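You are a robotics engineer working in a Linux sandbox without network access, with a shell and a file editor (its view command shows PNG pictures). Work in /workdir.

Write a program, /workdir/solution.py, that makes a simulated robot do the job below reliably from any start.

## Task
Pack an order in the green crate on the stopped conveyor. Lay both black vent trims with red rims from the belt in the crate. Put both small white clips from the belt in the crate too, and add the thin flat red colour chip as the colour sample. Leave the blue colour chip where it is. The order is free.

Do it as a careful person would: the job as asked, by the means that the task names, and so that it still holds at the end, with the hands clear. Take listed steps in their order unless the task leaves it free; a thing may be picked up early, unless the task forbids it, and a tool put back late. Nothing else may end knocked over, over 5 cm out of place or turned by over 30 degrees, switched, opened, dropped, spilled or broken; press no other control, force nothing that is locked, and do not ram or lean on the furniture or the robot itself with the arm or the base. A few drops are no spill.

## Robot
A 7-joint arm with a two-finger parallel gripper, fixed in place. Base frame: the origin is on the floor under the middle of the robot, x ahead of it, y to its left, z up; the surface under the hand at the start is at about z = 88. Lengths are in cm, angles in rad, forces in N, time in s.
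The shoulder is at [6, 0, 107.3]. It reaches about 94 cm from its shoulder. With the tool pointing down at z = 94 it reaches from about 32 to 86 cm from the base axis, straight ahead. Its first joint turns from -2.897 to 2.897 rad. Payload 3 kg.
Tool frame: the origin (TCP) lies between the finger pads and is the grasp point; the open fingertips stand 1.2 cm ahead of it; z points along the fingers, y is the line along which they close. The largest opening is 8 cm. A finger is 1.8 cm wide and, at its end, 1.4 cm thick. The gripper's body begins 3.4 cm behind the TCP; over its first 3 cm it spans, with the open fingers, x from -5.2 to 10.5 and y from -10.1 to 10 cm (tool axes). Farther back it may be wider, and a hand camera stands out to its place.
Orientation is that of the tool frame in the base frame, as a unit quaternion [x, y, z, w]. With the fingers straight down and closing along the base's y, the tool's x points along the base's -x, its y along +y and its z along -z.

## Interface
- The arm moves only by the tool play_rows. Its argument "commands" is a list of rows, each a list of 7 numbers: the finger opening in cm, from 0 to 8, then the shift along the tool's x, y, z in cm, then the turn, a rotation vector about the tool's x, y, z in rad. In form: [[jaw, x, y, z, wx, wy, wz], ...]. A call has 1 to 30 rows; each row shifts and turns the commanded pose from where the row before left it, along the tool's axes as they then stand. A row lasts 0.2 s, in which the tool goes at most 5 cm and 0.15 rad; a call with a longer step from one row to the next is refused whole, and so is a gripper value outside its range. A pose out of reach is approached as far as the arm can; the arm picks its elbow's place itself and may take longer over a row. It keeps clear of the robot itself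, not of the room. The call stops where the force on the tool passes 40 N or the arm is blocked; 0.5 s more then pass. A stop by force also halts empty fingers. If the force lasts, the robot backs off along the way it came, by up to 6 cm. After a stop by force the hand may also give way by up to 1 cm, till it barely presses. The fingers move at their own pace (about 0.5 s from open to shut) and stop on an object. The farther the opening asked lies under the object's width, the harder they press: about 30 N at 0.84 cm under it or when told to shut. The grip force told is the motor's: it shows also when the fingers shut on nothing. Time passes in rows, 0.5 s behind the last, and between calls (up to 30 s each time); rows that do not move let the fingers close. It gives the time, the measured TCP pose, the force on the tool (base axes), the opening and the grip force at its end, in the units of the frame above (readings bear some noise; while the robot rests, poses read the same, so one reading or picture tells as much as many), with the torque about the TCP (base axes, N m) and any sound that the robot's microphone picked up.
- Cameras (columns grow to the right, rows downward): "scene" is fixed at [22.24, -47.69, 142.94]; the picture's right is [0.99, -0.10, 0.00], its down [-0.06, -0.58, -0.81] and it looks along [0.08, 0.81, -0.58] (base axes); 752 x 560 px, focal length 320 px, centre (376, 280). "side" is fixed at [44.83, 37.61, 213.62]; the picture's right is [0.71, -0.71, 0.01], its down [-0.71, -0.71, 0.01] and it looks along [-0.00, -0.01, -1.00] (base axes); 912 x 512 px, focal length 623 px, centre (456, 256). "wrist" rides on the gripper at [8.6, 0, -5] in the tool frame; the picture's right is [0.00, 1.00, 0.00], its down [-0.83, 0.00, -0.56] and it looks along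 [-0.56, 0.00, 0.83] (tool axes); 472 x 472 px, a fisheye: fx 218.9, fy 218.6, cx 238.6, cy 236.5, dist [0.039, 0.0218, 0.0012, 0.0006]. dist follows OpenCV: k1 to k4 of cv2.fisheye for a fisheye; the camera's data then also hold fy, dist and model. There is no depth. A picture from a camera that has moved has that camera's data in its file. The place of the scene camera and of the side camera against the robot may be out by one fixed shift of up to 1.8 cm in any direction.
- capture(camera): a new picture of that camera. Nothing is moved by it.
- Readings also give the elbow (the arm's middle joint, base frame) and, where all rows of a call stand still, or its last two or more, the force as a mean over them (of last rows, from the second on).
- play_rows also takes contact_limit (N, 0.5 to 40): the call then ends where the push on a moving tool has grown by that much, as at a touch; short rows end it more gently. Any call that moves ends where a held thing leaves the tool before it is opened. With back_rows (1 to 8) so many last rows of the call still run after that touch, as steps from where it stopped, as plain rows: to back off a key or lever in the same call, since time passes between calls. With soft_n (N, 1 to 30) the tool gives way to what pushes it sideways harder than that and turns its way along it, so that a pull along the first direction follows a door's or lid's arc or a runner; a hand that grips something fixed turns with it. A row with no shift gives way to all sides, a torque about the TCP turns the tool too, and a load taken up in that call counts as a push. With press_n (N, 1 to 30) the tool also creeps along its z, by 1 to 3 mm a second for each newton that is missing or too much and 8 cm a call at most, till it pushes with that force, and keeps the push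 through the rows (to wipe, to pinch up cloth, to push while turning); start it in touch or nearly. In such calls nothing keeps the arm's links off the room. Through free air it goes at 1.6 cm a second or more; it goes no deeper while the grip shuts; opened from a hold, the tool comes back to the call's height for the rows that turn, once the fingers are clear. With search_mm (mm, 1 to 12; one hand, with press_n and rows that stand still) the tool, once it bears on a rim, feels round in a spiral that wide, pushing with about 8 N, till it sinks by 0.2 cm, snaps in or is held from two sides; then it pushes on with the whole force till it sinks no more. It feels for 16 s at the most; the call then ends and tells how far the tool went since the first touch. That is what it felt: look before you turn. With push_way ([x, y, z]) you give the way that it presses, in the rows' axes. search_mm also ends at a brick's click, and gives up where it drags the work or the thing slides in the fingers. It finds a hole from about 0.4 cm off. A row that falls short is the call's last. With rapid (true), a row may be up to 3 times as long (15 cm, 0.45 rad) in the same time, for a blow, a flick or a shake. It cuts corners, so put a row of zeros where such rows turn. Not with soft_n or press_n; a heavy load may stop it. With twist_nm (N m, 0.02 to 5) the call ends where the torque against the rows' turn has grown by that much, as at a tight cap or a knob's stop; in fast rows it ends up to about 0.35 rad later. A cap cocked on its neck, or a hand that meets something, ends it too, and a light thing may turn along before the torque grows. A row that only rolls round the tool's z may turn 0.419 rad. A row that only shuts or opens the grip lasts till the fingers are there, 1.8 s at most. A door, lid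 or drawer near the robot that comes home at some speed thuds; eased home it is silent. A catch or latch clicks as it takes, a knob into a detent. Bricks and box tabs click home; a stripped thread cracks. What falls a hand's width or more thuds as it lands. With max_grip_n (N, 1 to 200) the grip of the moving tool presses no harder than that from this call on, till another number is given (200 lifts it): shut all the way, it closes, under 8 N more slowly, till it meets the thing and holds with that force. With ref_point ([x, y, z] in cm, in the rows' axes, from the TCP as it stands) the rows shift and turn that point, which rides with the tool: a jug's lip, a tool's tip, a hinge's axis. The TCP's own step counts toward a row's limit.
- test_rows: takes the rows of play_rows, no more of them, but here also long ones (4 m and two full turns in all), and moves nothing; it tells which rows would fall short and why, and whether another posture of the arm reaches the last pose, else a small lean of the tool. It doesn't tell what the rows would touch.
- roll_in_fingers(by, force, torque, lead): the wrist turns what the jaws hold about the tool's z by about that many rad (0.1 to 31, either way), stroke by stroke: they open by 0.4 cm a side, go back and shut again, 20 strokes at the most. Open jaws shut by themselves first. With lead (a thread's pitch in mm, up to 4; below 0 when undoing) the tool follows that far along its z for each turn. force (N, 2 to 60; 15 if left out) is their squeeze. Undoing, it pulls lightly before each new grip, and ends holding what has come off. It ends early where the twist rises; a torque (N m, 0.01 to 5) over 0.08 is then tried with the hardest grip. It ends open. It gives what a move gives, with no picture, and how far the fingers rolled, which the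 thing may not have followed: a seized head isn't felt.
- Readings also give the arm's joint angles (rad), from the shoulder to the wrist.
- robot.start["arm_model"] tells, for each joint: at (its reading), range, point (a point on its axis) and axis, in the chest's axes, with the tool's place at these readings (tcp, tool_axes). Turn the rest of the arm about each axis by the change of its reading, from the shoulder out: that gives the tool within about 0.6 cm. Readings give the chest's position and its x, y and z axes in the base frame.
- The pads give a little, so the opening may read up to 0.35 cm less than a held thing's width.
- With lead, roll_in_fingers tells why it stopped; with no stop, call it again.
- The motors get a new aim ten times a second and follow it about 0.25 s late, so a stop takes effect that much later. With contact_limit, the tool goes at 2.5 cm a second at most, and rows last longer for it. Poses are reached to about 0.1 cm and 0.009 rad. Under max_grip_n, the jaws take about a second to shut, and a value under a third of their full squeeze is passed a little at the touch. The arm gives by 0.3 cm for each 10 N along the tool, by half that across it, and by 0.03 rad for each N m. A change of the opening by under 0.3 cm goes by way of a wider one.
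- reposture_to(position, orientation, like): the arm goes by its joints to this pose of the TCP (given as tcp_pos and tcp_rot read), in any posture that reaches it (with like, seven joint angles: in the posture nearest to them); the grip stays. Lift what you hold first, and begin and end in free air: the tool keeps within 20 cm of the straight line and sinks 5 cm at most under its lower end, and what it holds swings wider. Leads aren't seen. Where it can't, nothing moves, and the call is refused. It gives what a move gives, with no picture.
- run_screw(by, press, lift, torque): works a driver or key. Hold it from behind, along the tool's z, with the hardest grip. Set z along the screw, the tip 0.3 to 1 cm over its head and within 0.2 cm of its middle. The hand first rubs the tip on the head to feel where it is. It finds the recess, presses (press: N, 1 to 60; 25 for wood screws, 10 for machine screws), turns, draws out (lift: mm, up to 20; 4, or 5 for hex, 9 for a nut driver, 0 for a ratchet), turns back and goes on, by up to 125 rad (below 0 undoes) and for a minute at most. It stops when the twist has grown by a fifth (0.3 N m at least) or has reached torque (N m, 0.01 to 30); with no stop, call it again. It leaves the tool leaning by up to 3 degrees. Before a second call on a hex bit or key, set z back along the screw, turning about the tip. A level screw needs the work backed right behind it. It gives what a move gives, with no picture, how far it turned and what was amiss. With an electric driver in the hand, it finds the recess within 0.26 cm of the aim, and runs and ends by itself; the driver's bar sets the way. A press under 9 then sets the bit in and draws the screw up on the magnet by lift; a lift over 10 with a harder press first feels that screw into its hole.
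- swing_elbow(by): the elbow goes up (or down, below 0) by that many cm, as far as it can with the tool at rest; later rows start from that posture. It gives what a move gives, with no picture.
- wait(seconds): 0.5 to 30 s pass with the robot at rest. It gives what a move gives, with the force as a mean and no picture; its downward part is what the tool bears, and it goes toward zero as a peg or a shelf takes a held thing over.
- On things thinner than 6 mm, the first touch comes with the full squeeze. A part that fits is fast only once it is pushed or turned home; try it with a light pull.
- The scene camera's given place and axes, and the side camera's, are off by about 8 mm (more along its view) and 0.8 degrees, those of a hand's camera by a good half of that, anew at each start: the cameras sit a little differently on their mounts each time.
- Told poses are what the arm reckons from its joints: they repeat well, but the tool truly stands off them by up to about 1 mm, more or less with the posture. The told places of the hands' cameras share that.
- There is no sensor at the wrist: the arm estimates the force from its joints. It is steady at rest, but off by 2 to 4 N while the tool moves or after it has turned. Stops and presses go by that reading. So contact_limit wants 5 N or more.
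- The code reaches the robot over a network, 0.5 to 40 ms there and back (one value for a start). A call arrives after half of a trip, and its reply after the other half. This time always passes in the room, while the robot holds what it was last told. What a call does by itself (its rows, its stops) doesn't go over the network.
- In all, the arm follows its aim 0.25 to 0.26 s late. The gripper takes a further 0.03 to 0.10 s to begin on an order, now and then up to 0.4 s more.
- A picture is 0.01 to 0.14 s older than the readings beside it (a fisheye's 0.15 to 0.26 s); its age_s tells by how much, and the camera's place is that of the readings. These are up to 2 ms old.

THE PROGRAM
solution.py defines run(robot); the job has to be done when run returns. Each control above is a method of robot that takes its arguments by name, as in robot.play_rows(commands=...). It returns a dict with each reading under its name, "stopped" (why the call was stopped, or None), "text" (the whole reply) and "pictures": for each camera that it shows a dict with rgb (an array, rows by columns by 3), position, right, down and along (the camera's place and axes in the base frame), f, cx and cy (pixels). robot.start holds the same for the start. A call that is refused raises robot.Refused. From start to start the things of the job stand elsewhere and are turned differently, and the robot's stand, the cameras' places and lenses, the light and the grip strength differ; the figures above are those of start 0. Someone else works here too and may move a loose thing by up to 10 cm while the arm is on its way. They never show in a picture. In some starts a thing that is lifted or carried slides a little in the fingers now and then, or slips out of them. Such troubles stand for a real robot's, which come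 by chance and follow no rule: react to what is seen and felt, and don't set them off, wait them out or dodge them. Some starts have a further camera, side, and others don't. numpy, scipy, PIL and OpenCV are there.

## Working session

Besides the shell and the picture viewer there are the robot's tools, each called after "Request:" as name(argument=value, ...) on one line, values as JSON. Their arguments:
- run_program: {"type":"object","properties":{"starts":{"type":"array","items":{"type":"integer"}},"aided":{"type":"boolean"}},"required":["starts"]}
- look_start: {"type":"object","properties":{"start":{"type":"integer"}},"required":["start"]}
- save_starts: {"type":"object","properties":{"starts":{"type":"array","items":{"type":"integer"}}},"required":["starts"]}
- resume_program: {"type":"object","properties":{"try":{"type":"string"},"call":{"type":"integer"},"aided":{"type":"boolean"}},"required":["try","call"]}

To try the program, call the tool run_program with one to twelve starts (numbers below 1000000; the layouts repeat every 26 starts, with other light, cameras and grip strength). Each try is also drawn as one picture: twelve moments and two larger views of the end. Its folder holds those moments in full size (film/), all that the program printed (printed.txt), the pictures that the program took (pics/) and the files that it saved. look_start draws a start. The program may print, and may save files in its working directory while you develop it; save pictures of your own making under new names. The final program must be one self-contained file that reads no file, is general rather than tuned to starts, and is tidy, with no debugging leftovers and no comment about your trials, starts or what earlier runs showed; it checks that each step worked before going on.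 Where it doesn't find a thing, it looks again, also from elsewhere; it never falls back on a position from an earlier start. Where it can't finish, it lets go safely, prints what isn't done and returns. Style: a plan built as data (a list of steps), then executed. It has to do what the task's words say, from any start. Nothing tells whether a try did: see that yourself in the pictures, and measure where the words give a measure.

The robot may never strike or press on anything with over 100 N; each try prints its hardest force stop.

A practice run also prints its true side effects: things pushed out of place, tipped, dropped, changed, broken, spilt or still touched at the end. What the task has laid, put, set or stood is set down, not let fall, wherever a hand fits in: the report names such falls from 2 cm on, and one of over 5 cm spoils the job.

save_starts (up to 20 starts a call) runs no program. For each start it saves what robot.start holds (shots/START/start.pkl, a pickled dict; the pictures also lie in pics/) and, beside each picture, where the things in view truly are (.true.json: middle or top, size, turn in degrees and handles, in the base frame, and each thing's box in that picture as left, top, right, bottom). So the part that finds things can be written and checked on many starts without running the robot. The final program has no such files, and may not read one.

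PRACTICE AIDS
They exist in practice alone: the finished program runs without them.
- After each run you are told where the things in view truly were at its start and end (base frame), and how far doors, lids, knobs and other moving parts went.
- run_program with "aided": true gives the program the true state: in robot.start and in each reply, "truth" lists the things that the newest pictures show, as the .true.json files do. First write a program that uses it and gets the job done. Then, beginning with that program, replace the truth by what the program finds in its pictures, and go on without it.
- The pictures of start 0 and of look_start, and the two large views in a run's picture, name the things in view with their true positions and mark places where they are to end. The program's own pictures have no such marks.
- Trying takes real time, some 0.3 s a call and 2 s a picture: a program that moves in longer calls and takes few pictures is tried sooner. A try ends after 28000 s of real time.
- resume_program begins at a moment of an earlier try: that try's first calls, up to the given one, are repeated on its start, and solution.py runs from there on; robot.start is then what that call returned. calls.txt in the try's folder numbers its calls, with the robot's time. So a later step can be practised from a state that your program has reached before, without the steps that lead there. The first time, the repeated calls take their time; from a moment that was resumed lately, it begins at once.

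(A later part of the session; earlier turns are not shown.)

```bash
cd /workdir/dev; cat p1_head.py p2*.py
```

```text
"""Packs two vent trims, two clips and the red colour chip into the green crate.

Lengths are in cm and angles in rad, in the robot's base frame unless said otherwise.
"""
from contextlib import suppress
from dataclasses import dataclass, field, replace
from functools import partial
from itertools import product

import cv2
import numpy as np
from scipy.optimize import least_squares
from scipy.spatial.transform import Rotation

# ---------------------------------------------------------------- shapes of the things
BELT_Z = 88.0
BELT_HALF = 19.25                       # half the width between the two bright rails
CHIP_HALF = np.array([2.75, 4.25])
SQUARE = np.array([(1, 1), (-1, 1), (-1, -1), (1, -1)])
CLIP_RADIUS = 1.1
FINGERTIP = 1.2                         # ahead of the tool's origin

# A trim in its own frame: the middle line of its red rim, and its outline with the tabs.
RIM_LINE = np.array([(5.0, 9.96), (-3.1, 10.4), (-3.85, 10.0), (-4.15, 8.85), (-5.27, 3.5), (-5.35, 1.9),
                     (-5.08, -2.3), (-4.4, -4.6), (-1.55, -10.2), (-0.96, -10.6), (7.04, -10.0)])
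RIM_Z = 1.45
TRIM_OUTLINE = np.array([(6.6, 12.9), (-4.0, 12.9), (-8.3, 6.6), (-8.3, -2.4), (-1.9, -13), (8.3, -13), (8.3, -9.5)])

# The crate's outside as (height, half length, half width, corner radius), and its inside.
CRATE_SLICES = ((0.0, 18.7, 13.7, 1.5), (10.4, 19.8, 14.8, 2.2), (11.9, 19.8, 14.8, 2.2))
CRATE_HALF = np.array([20.0, 15.0])
CRATE_INNER = np.array([18.25, 13.25])
CRATE_HEIGHT, CRATE_FLOOR = 12.0, 0.4

# The guide rods that reach across the belt from posts at its near side.
ROD_Z, ROD_RADIUS, POST_TOP = 109.4, 0.9, 118.5
ROD_FROM, ROD_SLEEVE, ROD_TO = -23.5, -6.0, 13.5


def turn2(angle):
    c, s = np.cos(angle), np.sin(angle)
    return np.array([[c, -s], [s, c]])


def heading(angle):
    return np.stack([np.cos(angle), np.sin(angle)], -1)


def wrap(angle, period=2 * np.pi):
    return (angle + period / 2) % period - period / 2


def at_height(xy, z):
    xy = np.asarray(xy, float)
    return np.concatenate([xy, np.broadcast_to(np.asarray(z, float)[..., None], xy.shape[:-1] + (1,))], -1)


def unit(vectors):
    return vectors / np.linalg.norm(vectors, axis=-1, keepdims=True)


def square_to(vectors, axis):
    """The direction of the part of the vectors that is square to the axis."""
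    return unit(vectors - np.sum(vectors * axis, -1, keepdims=True) * axis)


def box_distance(points, half):
    """Signed distance from points to a box about the origin."""
    d = np.abs(points) - half
    return np.linalg.norm(np.maximum(d, 0), axis=-1) + np.minimum(d.max(-1), 0)


def along_line(corners, step):
    """Evenly spread points on a polyline."""
    lengths = np.append(0, np.cumsum(np.linalg.norm(np.diff(corners, axis=0), axis=1)))
    spots = np.linspace(0, lengths[-1], int(np.ceil(lengths[-1] / step)) + 1)
    return np.stack([np.interp(spots, lengths, column) for column in np.transpose(corners)], -1)


def rigid(place, axes):
    """A pose (or many) as a 4 x 4 matrix."""
    pose = np.zeros(np.broadcast_shapes(np.shape(place)[:-1], np.shape(axes)[:-2]) + (4, 4))
    pose[..., :3, :3], pose[..., :3, 3], pose[..., 3, 3] = axes, place, 1
    return pose


def lying(x, y, yaw, z=BELT_Z):
    """The pose of a thing that lies level; its frame's origin is on its underside."""
    return rigid([x, y, z], Rotation.from_rotvec([0, 0, yaw]).as_matrix())


def carried(pose, points):
    """Points given in a pose's frame, in the base frame."""
    return np.asarray(points, float) @ np.swapaxes(pose[..., :3, :3], -1, -2) + pose[..., None, :3, 3]


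def yaw_of(pose):
    return np.arctan2(pose[..., 1, 0], pose[..., 0, 0])


# ---------------------------------------------------------------- pictures
def colour_cast(picture):
    """The colour in which the hand's camera shows the white body of the gripper, along its picture's lower edge."""
    column, row, focal = picture["cx"], picture["cy"], picture["f"]
    body = np.asarray(picture["rgb"], np.float32)[round(row + 0.72 * focal):round(row + 0.95 * focal),
                                                  round(column - 0.45 * focal):round(column + 0.45 * focal)]
    body = body[(body.min(-1) > 30) & (body.max(-1) < 245)]
    return [np.median(body / body[:, 1:2], 0)] if len(body) > 200 else []


class View:
    """A picture with its camera. mount is a correction (shift, turn) in the camera's axes."""

    def __init__(self, picture, mount=np.zeros(6), cast=1.0):
        self.rgb = np.asarray(picture["rgb"] / cast, np.float32)
        self.told_place = np.array(picture["position"], float)
        axes = np.array([picture["right"], picture["down"], picture["along"]], float).T
        self.told_axes = Rotation.from_matrix(axes).as_matrix()
        self.focal = np.array([picture["f"], picture.get("fy", picture["f"])])
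        self.centre = np.array([picture["cx"], picture["cy"]])
        self.fisheye = np.array(picture["dist"], float) if picture.get("model") == "fisheye" else None
        self.remount(mount)
        self.lit, self.usable = self._masks()

    def remount(self, mount):
        self.place = self.told_place + self.told_axes @ mount[:3]
        self.axes = self.told_axes @ Rotation.from_rotvec(mount[3:]).as_matrix()

    def _masks(self):
        """The pixels within the border and the lens's rim, and of those the ones clear of the fingers."""
        height, width = self.rgb.shape[:2]
        v, u = np.mgrid[:height, :width]
        lit = (u > 1) & (v > 1) & (u < width - 2) & (v < height - 2)
        if self.fisheye is None:
            return lit, lit
        x, y = (u - self.centre[0]) / self.focal[0], (v - self.centre[1]) / self.focal[1]
        lit &= (np.hypot(x, y) < 1.17) & (y < 0.62)
        return lit, lit & (y < np.where(np.abs(x) < 0.24, 0.5, 0.21))

    def _bend(self, angle):
        return angle * (1 + sum(k * angle ** (2 * i + 2) for i, k in enumerate(self.fisheye)))

    def pixels(self, points):
        local = (np.asarray(points, float) - self.place) @ self.axes
        if self.fisheye is None:
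            flat = local[..., :2] / np.maximum(local[..., 2:], 1e-3)
        else:
            off = np.linalg.norm(local[..., :2], axis=-1, keepdims=True) + 1e-9
            flat = local[..., :2] / off * self._bend(np.arctan2(off, local[..., 2:]))
        return np.clip(flat * self.focal + self.centre, -1e4, 1e4)

    def rays(self, pixels):
        flat = (np.asarray(pixels, float) - self.centre) / self.focal
        off = np.linalg.norm(flat, axis=-1, keepdims=True) + 1e-9
        if self.fisheye is None:
            angle = np.arctan(off)
        else:
            table = np.linspace(0, 1.6, 800)
            angle = np.interp(off, self._bend(table), table)
        return np.concatenate([flat / off * np.sin(angle), np.cos(angle)], -1) @ self.axes.T

    def on_plane(self, pixels, z):
        """Where the pixels' rays meet the level plane at height z."""
        rays = self.rays(pixels)
        fall = np.minimum(rays[..., 2:], -1e-3)
        return self.place[:2] + rays[..., :2] * (z - self.place[2]) / fall

    def sample(self, image, points, mask=None):
        """The image's values where the points are seen, and whether they are in view."""
        where = self.pixels(points).astype(np.float32)
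        grid = where.reshape(-1, where.shape[-2], 2)
        values = cv2.remap(image, grid, None, cv2.INTER_LINEAR)
        mask = self.usable if mask is None else mask
        seen = cv2.remap(mask.astype(np.uint8), grid, None, cv2.INTER_NEAREST) > 0
        return values.reshape(where.shape[:-1] + image.shape[2:]), seen.reshape(where.shape[:-1])

    def excess(self, channel):
        """By how many grey levels a colour channel stands above both others."""
        return self.rgb[..., channel] - np.delete(self.rgb, channel, -1).max(-1)

    def purity(self, channel):
        """The same as a share of the channel's own value, hence nearly free of the light."""
        smooth = cv2.GaussianBlur(self.rgb, (0, 0), 0.8)
        return (smooth[..., channel] - np.delete(smooth, channel, -1).max(-1)) / (smooth[..., channel] + 10)


RED, GREEN, BLUE = range(3)


def disc(width):
    return cv2.getStructuringElement(cv2.MORPH_ELLIPSE, (width, width))


def blobs(mask, least):
    """The connected parts of a mask, each as an array of (column, row) pixels."""
    count, labels, stats, _ = cv2.connectedComponentsWithStats(mask.astype(np.uint8))
    return [np.argwhere(labels == i)[:, ::-1] for i in range(1, count) if stats[i, cv2.CC_STAT_AREA] >= least]


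@dataclass
class Belt:
    """The belt's middle line: it lies this far from the base, in the direction of facing."""
    facing: float
    distance: float

    def local(self, xy):
        """(across, along) the belt; across counts away from the robot, along to its left."""
        return np.asarray(xy)[..., :2] @ turn2(self.facing) - [self.distance, 0]

    def world(self, across, along):
        return np.stack(np.broadcast_arrays(across + self.distance, along), -1) @ turn2(self.facing).T

    def holds(self, xy, margin=0.0):
        across, along = np.moveaxis(self.local(xy), -1, 0)
        return (np.abs(across) < BELT_HALF - margin) & (np.abs(along) < 115)


def find_belt(views, facings, step):
    """The dark band between two bright rails that fits the views best, and how well it does."""
    images = [cv2.GaussianBlur(np.log(v.rgb.min(-1) + 12), (0, 0), 0.7) for v in views]
    out, along = np.arange(10, 115, step), np.arange(-70, 71, 2.0)
    width, reach = round(2 * BELT_HALF / step), round(0.75 / step + 0.01)
    best = (None, 0.0)
    for facing in facings:
        points = at_height(Belt(facing, 0).world(out[:, None], along), BELT_Z)
        score = 0
        for view, image in zip(views, images):
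            values, seen = view.sample(image, points)
            rise = np.clip(np.roll(values, -reach, 0) - np.roll(values, reach, 0), -0.8, 0.8)
            rise = (rise * (np.roll(seen, -reach, 0) & np.roll(seen, reach, 0))).mean(1)
            score = score + np.maximum(-rise[:-width], 0) + np.maximum(rise[width:], 0)
        score = np.convolve(score, np.ones(2 * reach - 1) / (2 * reach - 1), "same") / len(views)
        if score.max() > best[1]:
            best = (Belt(facing, out[score.argmax()] + BELT_HALF), score.max())
    return best


def belt_map(view, image, belt, z, cell):
    """The image laid out flat over the belt at height z: values, what is seen, and the grid."""
    reach = 20 + 0.8 * (view.place[2] - z)
    grid = belt.world(np.arange(-28, 28, cell)[:, None], belt.local(view.place)[1] + np.arange(-reach, reach, cell))
    return *view.sample(image, at_height(grid, z)), grid


def chip_patches(view, colour, belt, z):
    """Middle, yaw and half size of each patch of that colour and of about a chip's size; a trim's rim is too thin."""
    cell = 0.2
    excess, seen, grid = belt_map(view, view.excess(colour) * (view.purity(colour) > 0.22), belt, z, cell)
    strong = excess > np.maximum(0.45 * cv2.dilate(excess, disc(11)), 25)
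    solid = cv2.morphologyEx((strong & seen).astype(np.uint8), cv2.MORPH_OPEN, disc(19))
    for columns, rows in map(np.transpose, blobs(solid, 30 / cell ** 2)):
        middle, size, angle = cv2.minAreaRect(grid[rows, columns].astype(np.float32))
        half, filled = np.sort(size) / 2, len(rows) * cell ** 2 / np.prod(size)
        if belt.holds(middle) and filled > 0.85 and np.all(np.abs(half - CHIP_HALF) < [0.6, 1.3]):
            yield np.array(middle), np.radians(angle) + (np.pi / 2 if size[0] > size[1] else 0), half


def fit_rectangle(view, image, middle, yaw, half, z):
    """Corners of a chip from straight lines through its four edges, or None if it isn't one."""
    across, along, lines = np.linspace(-1.1, 1.1, 45), np.linspace(-0.8, 0.8, 17), []
    for side in range(4):
        out, sideways = heading(yaw + side * np.pi / 2), heading(yaw + (side + 1) * np.pi / 2)
        spots = along * half[1 - side % 2]
        points = middle + (half[side % 2] + across[:, None]) * out + spots[:, None, None] * sideways
        values, seen = view.sample(image, at_height(points, z))
        inside, outside = values[:, :6].mean(1), values[:, -6:].mean(1)
        good = seen.all(1) & (inside - outside > max(20, 0.5 * np.max(inside - outside)))
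        if good.sum() < 8:
            return None
        share = (values[good] - outside[good, None]) / (inside - outside)[good, None]
        edge = half[side % 2] + across[0] + (np.clip(2 * share - 0.5, 0, 1).sum(1) - 0.5) * (across[1] - across[0])
        slope, offset = np.polyfit(spots[good], edge, 1)
        if np.std(edge - offset - slope * spots[good]) > 0.12:
            return None
        lines.append((out - slope * sideways, offset))
    corners = middle + np.array([np.linalg.solve([a[0], b[0]], [a[1], b[1]])
                                 for a, b in zip(lines, lines[1:] + lines[:1])])
    sides = np.linalg.norm(corners - np.roll(corners, 1, 0), axis=1)
    return corners if np.abs(sides - 2 * CHIP_HALF[[1, 0, 1, 0]]).max() < 0.9 else None


def rectangle_pose(corners):
    """Middle and yaw (of the short sides) of a rectangle with these corners."""
    long_way = corners[0] - corners[3] + corners[1] - corners[2]
    return np.append(corners.mean(0), np.arctan2(long_way[1], long_way[0]) - np.pi / 2)
```

```bash
cd /workdir/dev; cat p3*.py
```

```text
RIM_POINTS = along_line(RIM_LINE, 0.7)[1:-1]
RIM_NORMALS = unit(np.gradient(RIM_POINTS, axis=0) @ turn2(np.pi / 2))


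def find_chips(colour, view, belt, z=BELT_Z):
    """The poses of the chips of that colour that lie at about that height: by their edges, or else roughly."""
    found = []
    for middle, yaw, half in chip_patches(view, colour, belt, z + 0.15):
        corners = fit_rectangle(view, view.excess(colour), middle, yaw, half, z + 0.15)
        if corners is not None:
            found.append(lying(*rectangle_pose(corners), z))
        elif np.all(half > CHIP_HALF - 0.3):
            found.append(lying(*middle, yaw, z))
    return found


def find_clips(view, belt, z=BELT_Z):
    """The poses of the clips, upright or on their side: light, compact spots of the right size on a darker ground."""
    cell = 0.15
    least_rise, least_area = (0.6, 1.8) if z == BELT_Z else (0.45, 1.3)     # the belt has scuffs, the crate shade
    light, seen, grid = belt_map(view, 75 * np.log(view.rgb.min(-1) / 10 + 1), belt, z + 0.4, cell)
    light = cv2.GaussianBlur(light, (0, 0), 0.8)
    rise = (light - cv2.medianBlur(light.astype(np.uint8), 45)) / 75
    rise[~belt.holds(grid, 0.7)] = 0
    peak = cv2.dilate(rise, np.ones((17, 17), np.uint8))
    spots = (rise > 0.4 * peak) & (peak > least_rise)
    spots = cv2.morphologyEx(spots.astype(np.uint8), cv2.MORPH_CLOSE, np.ones((3, 3)))
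    whole, found = cv2.erode(seen.astype(np.uint8), np.ones((9, 9), np.uint8)), []
    for columns, rows in map(np.transpose, blobs(spots, least_area / cell ** 2)):
        points = grid[rows, columns]
        hull = cv2.convexHull(points.astype(np.float32))
        (narrow, wide), moments = np.sort(cv2.minAreaRect(hull)[1]), cv2.moments(hull)
        slant = np.linalg.norm(points.mean(0) - view.place[:2]) / (view.place[2] - z)
        fits = 1.0 < narrow < 2.7 and wide < 3.0 + 1.2 * slant and len(rows) * cell ** 2 > 0.62 * moments["m00"]
        if fits and slant < 1.0 and whole[rows, columns].all() and is_white_spot(view, points, z + 0.4):
            found.append(lying(moments["m10"] / moments["m00"], moments["m01"] / moments["m00"], 0, z))
    return found


def is_white_spot(view, points, z):
    ring = points.mean(0) + 2.2 * heading(np.arange(24) * np.pi / 12)
    inner, outer = (view.sample(view.rgb, at_height(part, z)[None])[0][0] for part in (points, ring))
    colour = np.percentile(inner, 70, axis=0)
    return colour.min() > max(0.82 * colour.max(), 1.35 * np.percentile(outer.min(-1), 60))


def find_trims(view, belt, z=BELT_Z):
    """The poses of the trims that lie face up at about that height."""
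    cell, size = 0.5, 28
    red, seen, grid = belt_map(view, np.clip(view.purity(RED) * 4 - 0.8, 0, 1), belt, z + RIM_Z, cell)
    red = cv2.GaussianBlur(red * (seen & belt.holds(grid, -5)), (0, 0), 0.7)
    yaws, scores = np.radians(np.arange(0, 360, 5)), []
    for yaw in yaws:
        kernel = np.zeros((2 * size + 1,) * 2, np.float32)
        for offset, weight in ((0, 1), (1.8, -0.5), (-1.8, -0.5)):
            cells = np.round((RIM_POINTS + offset * RIM_NORMALS) @ turn2(yaw - belt.facing).T / cell).astype(int)
            np.add.at(kernel, tuple(cells.T + size), weight / len(RIM_POINTS))
        scores.append(cv2.filter2D(red, -1, kernel, borderType=cv2.BORDER_CONSTANT))
    best, which, found = np.max(scores, 0), np.argmax(scores, 0), []
    while best.max() > 0.3:
        at = np.unravel_index(best.argmax(), best.shape)
        pose, share = fit_trim(view, lying(*grid[at], yaws[which[at]], z))
        if share > 0.65:
            found.append(lying(*pose[:2, 3], yaw_of(pose), z))
        best[np.linalg.norm(grid - grid[at], axis=-1) < (11 if share > 0.65 else 4)] = 0
    return found


def fit_trim(view, pose, leeway=(5, 0.03, 0.002)):
    """Draws a trim's pose onto the red rim in the view; also gives the share of the rim that fits.

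    leeway tells how far its place, its height and its tilt may be from those of the given pose.
    """
    image = cv2.GaussianBlur(view.excess(RED), (0, 0), 0.6) / (view.rgb[..., RED] + 40)
    rim, middle = at_height(RIM_POINTS, RIM_Z), np.array([0, 0, RIM_Z])

    def moved(x):
        axes = Rotation.from_rotvec(x[3:]).as_matrix()
        return pose @ rigid(x[:3] + middle - axes @ middle, axes)

    def misfit(x):
        miss = np.sum((carried(moved(x), rim[index]) - spots) * normals[index], 1)
        return np.append(miss / 0.12, x / np.take([*leeway, leeway[0] / 10], [0, 0, 1, 2, 2, 3]))

    x = np.zeros(6)
    for reach in (2.4, 1.6, 1.4):
        across, points = np.linspace(-reach, reach, 41), carried(moved(x), rim)
        normals = unit(np.cross(np.gradient(points, axis=0), points - view.place))
        values, seen = view.sample(image, points[:, None] + across[:, None] * normals[:, None], view.lit)
        offsets = {}
        for i, row in enumerate(values):
            band = np.flatnonzero(row > 0.45 * row.max())
            whole = row.max() > 0.2 and 0 < band[0] and band[-1] < len(row) - 1
            if whole and seen[i, band[0] - 1:band[-1] + 2].all() and 0.5 < np.ptp(across[band]) < 2.0:
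                offsets[i] = across[band[[0, -1]]].mean()
        if len(offsets) < 10:
            return pose, 0.0
        index = list(offsets)
        spots = points[index] + np.array(list(offsets.values()))[:, None] * normals[index]
        x = least_squares(misfit, x, loss="soft_l1", x_scale="jac").x
    return moved(x), np.sum(np.abs(misfit(x)[:-6]) < 2.5) / len(rim)


def find_leaning_trims(view, near):
    """The poses of the trims near that pose, the best seen first; they may lie on things, or on or against a wall."""
    red = np.clip(view.purity(RED) * 4 - 0.8, 0, 1) * view.lit
    red = cv2.GaussianBlur(red, (0, 0), 2) - cv2.GaussianBlur(red, (0, 0), 7)
    places = at_height(near[:2, 3] + list(product(np.arange(-13, 13.1, 1.0), repeat=2)), BELT_Z)
    slopes = [(0, 0, 0.3), (0, 0, 2.4), (0, 0, CRATE_HEIGHT), *product((0.25, 0.55, 0.9), np.arange(8) * np.pi / 4, [0.3])]
    rim, guesses = at_height(RIM_POINTS[::2], RIM_Z), []
    for (tilt, way, rise), yaw in product(slopes, yaw_of(near) + np.linspace(-0.9, 0.9, 13)):
        axes = (Rotation.from_rotvec([0, 0, yaw]) * Rotation.from_rotvec(at_height(tilt * heading(way), 0))).as_matrix()
        poses = rigid(places + [0, 0, rise - np.min(TRIM_OUTLINE @ axes[2, :2])], axes)
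        scores = view.sample(red, carried(poses, rim))[0].mean(1)
        guesses.append((scores.max(), poses[scores.argmax()]))
    fits = [fit_trim(view, pose, leeway=(5, 2, 0.15)) for _, pose in sorted(guesses, key=lambda g: -g[0])[:16]]
    return [pose for pose, share in sorted(fits, key=lambda fit: -fit[1]) if share > 0.5 and pose[2, 2] > 0.35]


def landmarks(view, belt):
    """Rectangles on the chips and trims that the view shows well: height, corner pixels, and diagonal if known."""
    z, half = BELT_Z + 0.15, np.array([5, 10])
    for colour in (RED, BLUE):
        for patch in chip_patches(view, colour, belt, z):
            corners = fit_rectangle(view, view.excess(colour), *patch, z)
            if corners is not None:
                yield z, view.pixels(at_height(corners, z)), np.nan
    for pose in find_trims(view, belt):
        pose, share = fit_trim(view, pose, leeway=(5, 2, 0.03))
        if share > 0.85:
            corners = carried(pose, at_height(half * SQUARE, RIM_Z))
            yield BELT_Z + RIM_Z, view.pixels(corners), 2 * np.linalg.norm(half)


def fit_mount(views, belt):
    """The hand camera's mount under which the landmarks stay put from view to view, and the misfit."""
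    sightings = [(view, *landmark) for view in views for landmark in landmarks(view, belt)]
    if len(sightings) < 6:
        return None, np.inf

    def measures(mount):
        for view in views:
            view.remount(mount)
        outlines = [(view.on_plane(pixels, z), diagonal) for view, z, pixels, diagonal in sightings]
        return np.array([[*rectangle_pose(corners), np.linalg.norm(corners[:2] - corners[2:], axis=1).mean() - diagonal]
                         for corners, diagonal in outlines])

    start = measures(np.zeros(6))
    firsts = (np.linalg.norm(start[:, None, :2] - start[:, :2], axis=-1) < 3).argmax(1)
    firsts, which = np.unique(firsts, return_inverse=True)
    ranges = np.array([np.sum((at_height(place[:2], z) - view.place) ** 2) / (view.place[2] - z)
                       for (view, z, *_), place in zip(sightings, start)])
    noise = (0.03 + 0.001 * ranges)[:, None] * np.where(np.isnan(start[:, 3:]), [1, 1, 0.2, 1], [2, 2, 0.2, 1.5])

    def misfit(x):
        miss = measures(x[:6])
        miss[:, :3] -= x[6:].reshape(-1, 3)[which]
        miss[:, 2] = wrap(miss[:, 2], np.pi)
        return np.append((miss / noise)[~np.isnan(miss)], x[:6] / [0.4, 0.4, 0.8, 0.008, 0.008, 0.008])

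    x = np.append(np.zeros(6), start[firsts, :3])
    for loss in ("soft_l1", "cauchy"):
        x = least_squares(misfit, x, loss=loss, f_scale=2.0, x_scale="jac").x
    return x[:6], np.median(np.abs(misfit(x)[:-6]))


def crate_border(view):
    """Rays along the border of what is crate green in the view; the rim is paler than the walls."""
    purity = view.purity(GREEN) * view.usable
    walls = cv2.morphologyEx((purity > 0.25).astype(np.uint8), cv2.MORPH_OPEN, np.ones((3, 3), np.uint8))
    green = cv2.dilate(walls, disc(13)) * (purity > 0.18)
    inner = cv2.erode(view.usable.astype(np.uint8), np.ones((7, 7), np.uint8))
    contours = [c[:, 0] for c in cv2.findContours(green, cv2.RETR_EXTERNAL, cv2.CHAIN_APPROX_NONE)[0]
                if cv2.contourArea(c) > 300]
    border = np.concatenate(contours + [np.zeros((0, 2), int)])[::3]
    rays = view.rays(border[inner[border[:, 1], border[:, 0]] > 0])
    return rays[rays[:, 2] < -0.35]


def fit_crate(views, belt, guess=None):
    """The crate's pose from its outline in the views, and how many of its sides bear that out."""
    borders = [crate_border(view) for view in views]
    eyes = np.concatenate([np.tile(view.place, (len(rays), 1)) for view, rays in zip(views, borders)])
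    rays = np.concatenate(borders)
    hits = np.array([eyes[:, :2] + rays[:, :2] * (BELT_Z + z - eyes[:, 2:]) / rays[:, 2:] for z, *_ in CRATE_SLICES])
    hits = hits[:, belt.holds(hits[-1], -10)]
    if hits.shape[1] < 40:
        return None, 0
    halves, radii = np.array(CRATE_SLICES)[:, None, 1:3], np.array(CRATE_SLICES)[:, 3:]

    def misfit(x):
        return (box_distance((hits - x[:2]) @ turn2(x[2]), halves - radii[..., None]) - radii).min(0)

    def settle(x):
        for scale in (3.0, 0.8, 0.25):
            fit = least_squares(misfit, x, loss="cauchy", f_scale=scale, x_scale=[1, 1, 0.05], max_nfev=25)
            x = fit.x
        return fit.cost, x

    starts = [np.append(np.median(hits[-1], 0), yaw) for yaw in np.arange(8) * np.pi / 8]
    starts += [] if guess is None else [np.append(guess[:2, 3], yaw_of(guess))]
    x = min(map(settle, starts), key=lambda fit: fit[0])[1]
    local = ((hits[-1] - x[:2]) @ turn2(x[2]))[np.abs(misfit(x)) < 0.5]
    sides = sum(np.sum((sign * local[:, axis] > CRATE_HALF[axis] - 6) &
                       (np.abs(local[:, 1 - axis]) < CRATE_HALF[1 - axis] - 5)) >= 6
                for axis in (0, 1) for sign in (-1, 1))
    return lying(*x), sides


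def rod_evidence(views, belt, along):
    """For each place along the belt, how clearly a rod's dark sleeve crosses over it there."""
    grid = belt.world(np.arange(ROD_SLEEVE + 1.5, ROD_TO - 1.5, 0.5)[:, None], along)
    cell, total, weight = along[1] - along[0], 0, 0.5
    for view in views:
        shade, seen = view.sample(np.log(view.rgb.max(-1) + 10), at_height(grid, ROD_Z))
        slant = np.linalg.norm(at_height(grid, ROD_Z)[0] - view.place, axis=-1) / (view.place[2] - ROD_Z)
        half = np.round(ROD_RADIUS * np.hypot(1, (along - belt.local(view.place)[1]) / (view.place[2] - ROD_Z))
                        / cell).astype(int)
        at = np.arange(len(along))

        def beside(image, cells):
            return image[:, np.clip(at + cells, 0, len(along) - 1)]

        edge = round(0.45 / cell)
        steps = [beside(shade, side * (half + edge)) - beside(shade, side * (half - edge)) for side in (-1, 1)]
        good = beside(seen, half + edge) & beside(seen, -half - edge) & (slant < 3)
        total = total + (np.clip(np.minimum(*steps), -0.2, 0.6) * good).mean(0)
        weight = weight + good.mean(0)
    return total / weight


def find_rods(views, belt):
    """The places along the belt at which rods cross it."""
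    along = np.arange(-110, 110, 0.15)
    evidence, found = np.convolve(rod_evidence(views, belt, along), np.ones(5) / 5, "same"), []
    while evidence.max() > 0.12:
        near = np.abs(along - along[evidence.argmax()]) < 6
        found.append(np.average(along[near], weights=np.maximum(evidence[near] - 0.7 * evidence.max(), 0)))
        evidence[near] = 0
    return found
```

```bash
cd /workdir/dev; cat p4*.py
```

```text
# ---------------------------------------------------------------- the things to pack
@dataclass(eq=False)
class Kind:
    name: str
    outline: np.ndarray     # convex, counter-clockwise
    height: float
    find: callable          # (view, belt, z) -> poses
    same: float             # sightings nearer together than this are of one thing
    symmetry: float         # a turn by this much leaves it as it is; 0 for a round thing
    grips: list             # (x, y, height, yaw of the tool's x, drawback), in the thing's frame
    by_touch: bool          # whether the fingertips touch down at the grip's height
    leans: tuple            # of the tool, to take it
    wide: float             # finger opening to take it
    loose: float            # and to let it go
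    held: tuple             # least and greatest opening at which it is well held


def both_ways(x, y, height, yaw, drawback=0.0):
    return [(x, y, height, yaw, drawback), (x, y, height, yaw + np.pi, drawback)]


# A trim is pinched by its rim. It hangs level only if the fingertips are right down on its plate.
TRIM = Kind("vent trim", TRIM_OUTLINE, 2.0, find_trims, same=11, symmetry=2 * np.pi,
            grips=both_ways(1.5, -10.42, 1.82, 0.07) + both_ways(0.7, 10.5, 1.82, -0.055, 0.05)
            + both_ways(-5.27, 0.6, 2.42, 1.63, 1.2),
            by_touch=True, leans=(0,), wide=2.6, loose=2.6, held=(1.0, 1.6))
CLIP = Kind("white clip", 1.15 * CLIP_RADIUS * heading(np.arange(8) * np.pi / 4), 2.3, find_clips, same=2, symmetry=0,
            grips=[(*off * heading(yaw), 1.6, yaw, off) for yaw in np.arange(16) * np.pi / 8 for off in (0, 0.5)],
            by_touch=False, leans=(0, 0.2, -0.2, -0.3, 0.4), wide=5.0, loose=2.8, held=(0.4, 2.7))
RED_CHIP = Kind("red chip", CHIP_HALF * SQUARE, 0.3, partial(find_chips, RED),
                same=5, symmetry=np.pi,
                grips=[grip for y in (0, 1.5, -1.5, 2.6, -2.6)
                       for grip in both_ways(0, y, FINGERTIP, np.pi / 2, 0.1 * abs(y))],
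                by_touch=True, leans=(0, 0.12, -0.12, 0.24, -0.24, 0.4), wide=7.4, loose=6.4, held=(4.9, 5.9))
BLUE_CHIP = replace(RED_CHIP, name="blue chip", find=partial(find_chips, BLUE))
KINDS = (TRIM, RED_CHIP, BLUE_CHIP, CLIP)


@dataclass(eq=False)
class Thing:
    kind: Kind
    pose: np.ndarray
    seen: bool = False      # in the crate, after it was laid there
    tries: int = 0          # to pick it up again after a fall

    @property
    def place(self):
        return self.pose[:2, 3]

    @property
    def level(self):
        return self.corners()[:, 2].min()

    @property
    def top(self):
        return self.corners()[:, 2].max() + self.kind.height

    def corners(self):
        return carried(self.pose, at_height(self.kind.outline, 0))

    def outside(self, xy):
        """How far the points are outside the thing's outline; below 0 within it."""
        corners = self.corners()[:, :2]
        normals = unit((np.roll(corners, -1, 0) - corners) @ turn2(np.pi / 2))
        return (np.asarray(xy)[..., :2] @ normals.T - np.sum(corners * normals, 1)).max(-1)

    def coincides(self, other):
        if self.kind is TRIM:
            return np.linalg.norm(self.corners() - other.corners(), axis=1).mean() < 1.2
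        return np.linalg.norm(self.place - other.place) < 1.5

    def balls(self):
        edge = along_line(np.vstack([self.kind.outline, self.kind.outline[:1]]), 2.0)
        points = carried(self.pose, at_height(np.vstack([edge, self.kind.outline]), 0))
        return np.column_stack([points, np.zeros(len(points))])


# ---------------------------------------------------------------- the hand and the arm
# A stance is (x, y, z, yaw, lean): the tool's place, the heading of its x (the camera's side),
# and by how much the fingers swing from straight down toward that side. The yaw is not wrapped.
UPPER_ARM, FOREARM, WRIST_BACK, WRIST_SIDE = 32.66, 39.28, 20.7, 8.8
ROLL_MIDDLE, ROLL_HALF = -0.785, 2.86


def fill(low, high, radius):
    """Balls (x, y, z, radius) that fill a box."""
    lines = [np.linspace(a + radius, b - radius, round((b - a) / radius / 1.8)) for a, b in zip(low, high)]
    return np.array([(*centre, radius) for centre in product(*lines)])


HAND = np.vstack([fill((-5.2, -10.2, -8.8), (3.0, 10.2, -3.4), 1.35),           # gripper's body
                  fill((-3.4, -10.2, -10.6), (3.0, 10.2, -7.9), 1.35),
                  fill((3.0, -2.6, -8.6), (10.7, 2.6, -3.4), 1.35),             # camera
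                  [(0, y, -12.5, 3.1) for y in (-3, -6)],                       # handle on the last link
                  [(0, 0, z, 4.5) for z in np.arange(-27, -10, 2.0)]])          # last links


def fingers(opening):
    return np.array([(x, side * (opening / 2 + 0.7), z, 0.7)
                     for x in (-0.2, 0.2) for side in (-1, 1) for z in (0.5, -1.0, -2.5)])


def tool_pose(stance):
    stance = np.asarray(stance, float)
    ahead, down = at_height(heading(stance[..., 3]), 0), np.array([0, 0, -1.0])
    c, s = np.cos(stance[..., 4:]), np.sin(stance[..., 4:])
    x, z = c * ahead - s * down, c * down + s * ahead
    return rigid(stance[..., :3], np.stack([x, np.cross(z, x), z], -1))


def raised(stance, z):
    stance = np.array(stance, float)
    stance[..., 2] = z
    return stance


def shifted(stances, xy):
    return stances + np.append(xy, [0, 0, 0])


def backed(stance, z):
    """The stance drawn back along the fingers to that height."""
    return shifted(raised(stance, z), (stance[2] - z) * np.tan(stance[4]) * heading(stance[3]))


def between(waypoints, step=1.5):
    """Stances all along a path."""
    legs = [np.linspace(a, b, 2 + int(np.linalg.norm((b - a) * [1, 1, 1, 20, 20]) / step))
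            for a, b in zip(waypoints, waypoints[1:])]
    return np.vstack(legs)


def prism_distance(beside, above):
    """Distance to an upright prism, from those to its outline and its top."""
    return np.hypot(np.maximum(beside, 0), np.maximum(above, 0)) + np.minimum(np.maximum(beside, above), 0)


@dataclass
class Room:
    """What is known of the robot's surroundings."""
    shoulder: np.ndarray
    belt: Belt = None
    crate: np.ndarray = None
    rods: list = field(default_factory=list)        # their places along the belt
    things: list = field(default_factory=list)      # on the belt
    packed: list = field(default_factory=list)      # in the crate
    fallen: list = field(default_factory=list)      # slipped from the fingers, and not onto the bare belt
    falls: list = field(default_factory=list)       # where the thing in hand has come down, in the crate's frame
    snags: list = field(default_factory=list)       # stances at which something went wrong

    def with_crate(self, crate):
        """The room after the crate has gone to that pose with all that is in it."""
        motion = crate @ np.linalg.inv(self.crate)
        return replace(self, crate=crate, packed=[replace(t, pose=motion @ t.pose) for t in self.packed])

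    def without(self, thing):
        return replace(self, things=[t for t in self.things if t is not thing],
                       fallen=[t for t in self.fallen if t is not thing])

    def everything(self):
        return self.things + self.packed + self.fallen

    def on_belt(self, kind):
        return [thing for thing in self.things if thing.kind is kind]

    def in_crate(self, kind):
        return [thing for thing in self.packed if thing.kind is kind]

    def in_crate_frame(self, xy):
        return (np.asarray(xy)[..., :2] - self.crate[:2, 3]) @ self.crate[:2, :2]

    def outside_crate(self, xy):
        return box_distance(self.in_crate_frame(xy), CRATE_HALF - 2) - 2

    def level_at(self, xy):
        """The height at which a small thing would lie there: on a trim, on the crate's floor or on the belt."""
        tops = [thing.top for thing in self.everything() if thing.kind is TRIM and thing.outside(xy) < -0.5]
        return max(tops, default=BELT_Z + CRATE_FLOOR * (self.outside_crate(xy) < 0))

    def is_credible(self, thing, view):
        """Whether a thing would be borne at the height at which it is sighted, and is not a glint on a rod."""
        if thing.kind is TRIM:
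            return self.outside_crate(thing.place) > 0
        sight = np.linspace(thing.pose[:3, 3], view.place, 30)
        return (abs(self.level_at(thing.place) - thing.level) < 0.1 and
                (thing.kind is not CLIP or replace(self, crate=None).distance(sight, np.inf).min() > 1.5))

    def find_again(self, thing, view):
        """The pose in which the view shows a thing that was laid down or has fallen; None if it doesn't."""
        if thing.kind is TRIM:
            sightings = [Thing(TRIM, pose) for pose in find_leaning_trims(view, thing.pose)]
        else:
            levels = {BELT_Z, BELT_Z + CRATE_FLOOR} | {other.top for other in self.everything()
                                                       if other.kind is TRIM and other.outside(thing.place) < 6}
            sightings = [Thing(thing.kind, pose) for z in levels for pose in thing.kind.find(view, self.belt, z)]
            sightings = sorted([sighting for sighting in sightings if self.is_credible(sighting, view)],
                               key=lambda sighting: np.linalg.norm(sighting.place - thing.place))
        others = [other for other in self.everything() if other.kind is thing.kind and other is not thing]
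        return next((sighting.pose for sighting in sightings if not any(map(sighting.coincides, others))), None)

    def azimuth(self, xy):
        away = np.asarray(xy)[..., :2] - self.shoulder[:2]
        return np.arctan2(away[..., 1], away[..., 0])

    def unwound(self, stances):
        """The stances with their yaws on the turn that the last joint can reach."""
        stances = np.array(stances, float)
        middle = self.azimuth(stances) + np.pi - ROLL_MIDDLE
        stances[..., 3] = middle + wrap(stances[..., 3] - middle)
        return stances

    def posture(self, stances):
        """The wrist's and the elbow's places with the elbow up, and the reach to spare (in cm)."""
        poses, up = tool_pose(stances), np.array([0, 0, 1.0])
        behind, aim = poses[..., :3, 3] - WRIST_BACK * poses[..., :3, 2], self.shoulder + 35 * up
        for _ in range(3):
            side = square_to(aim - behind, poses[..., :3, 2])
            wrist = behind + WRIST_SIDE * side
            span, way = np.linalg.norm(wrist - self.shoulder, axis=-1, keepdims=True), unit(wrist - self.shoulder)
            out = np.clip((UPPER_ARM ** 2 - FOREARM ** 2 + span ** 2) / (2 * span), -UPPER_ARM, UPPER_ARM)
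            elbow = self.shoulder + out * way + np.sqrt(UPPER_ARM ** 2 - out ** 2) * square_to(up, way)
            aim = elbow + 8 * up
        rough = self.azimuth(stances) + np.pi - stances[..., 3]
        x, y = (np.sum(side * poses[..., :3, axis], -1) for axis in (0, 1))
        roll = rough + wrap(np.arctan2(-y, x) - rough)
        spare = [1.5 * (UPPER_ARM + FOREARM - span[..., 0]), 0.5 * (span[..., 0] - 18.5),
                 7 * (ROLL_HALF - np.abs(roll - ROLL_MIDDLE))]
        return wrist, elbow, np.min(spare, 0)

    def distance(self, points, level):
        """From points to the crate's walls, the rods, and the things that stand higher than level."""
        z, result = points[..., 2], np.full(points.shape[:-1], 50.0)
        across, along = np.moveaxis(self.belt.local(points), -1, 0)
        for rod in self.rods:
            bar = np.hypot(np.maximum(np.maximum(across - ROD_TO, ROD_FROM - across), 0), z - ROD_Z)
            post = np.hypot(across - ROD_FROM, np.maximum(z - POST_TOP, 0))
            result = np.minimum(result, np.hypot(bar, along - rod) - ROD_RADIUS - 0.3)
            result = np.minimum(result, np.hypot(post, along - rod) - np.where(z > ROD_Z - 4, 3.0, ROD_RADIUS))
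        low = z < BELT_Z + CRATE_HEIGHT + 12
        if self.crate is not None:
            inner = -box_distance(self.in_crate_frame(points[low]), CRATE_INNER - 1.5) + 1.5
            beside = np.maximum(self.outside_crate(points[low]), inner + 0.04 * (z[low] - BELT_Z))
            result[low] = np.minimum(result[low], prism_distance(beside, z[low] - BELT_Z - CRATE_HEIGHT))
        for thing in self.everything():
            top = thing.top
            if top > level + 0.1:
                low = z < top + 6
                gap = prism_distance(thing.outside(points[low]), z[low] - top)
                result[low] = np.minimum(result[low], gap + 0.6)
        return result

    def margin(self, stances, opening, load=None, level=BELT_Z):
        """For each stance, the least room that is left: round the arm and its load, and in its reach.

        load is a thing posed in the tool's frame; level is the height of what lies under the hand.
        """
        stances = np.asarray(stances, float)
        wrist, elbow, spare = self.posture(stances)
        balls = np.vstack([HAND, fingers(opening)] + ([load.balls()] if load else []))
        points = carried(tool_pose(stances), balls[:, :3])
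        forearm = wrist[..., None, :] + (elbow - wrist)[..., None, :] * np.linspace(0, 1, 8)[:, None]
        return np.min([spare, (self.distance(points, level) - balls[:, 3]).min(-1),
                       (points[..., :len(HAND), 2] - HAND[:, 3]).min(-1) - level,
                       self.distance(forearm, level).min(-1) - 7], 0)
```

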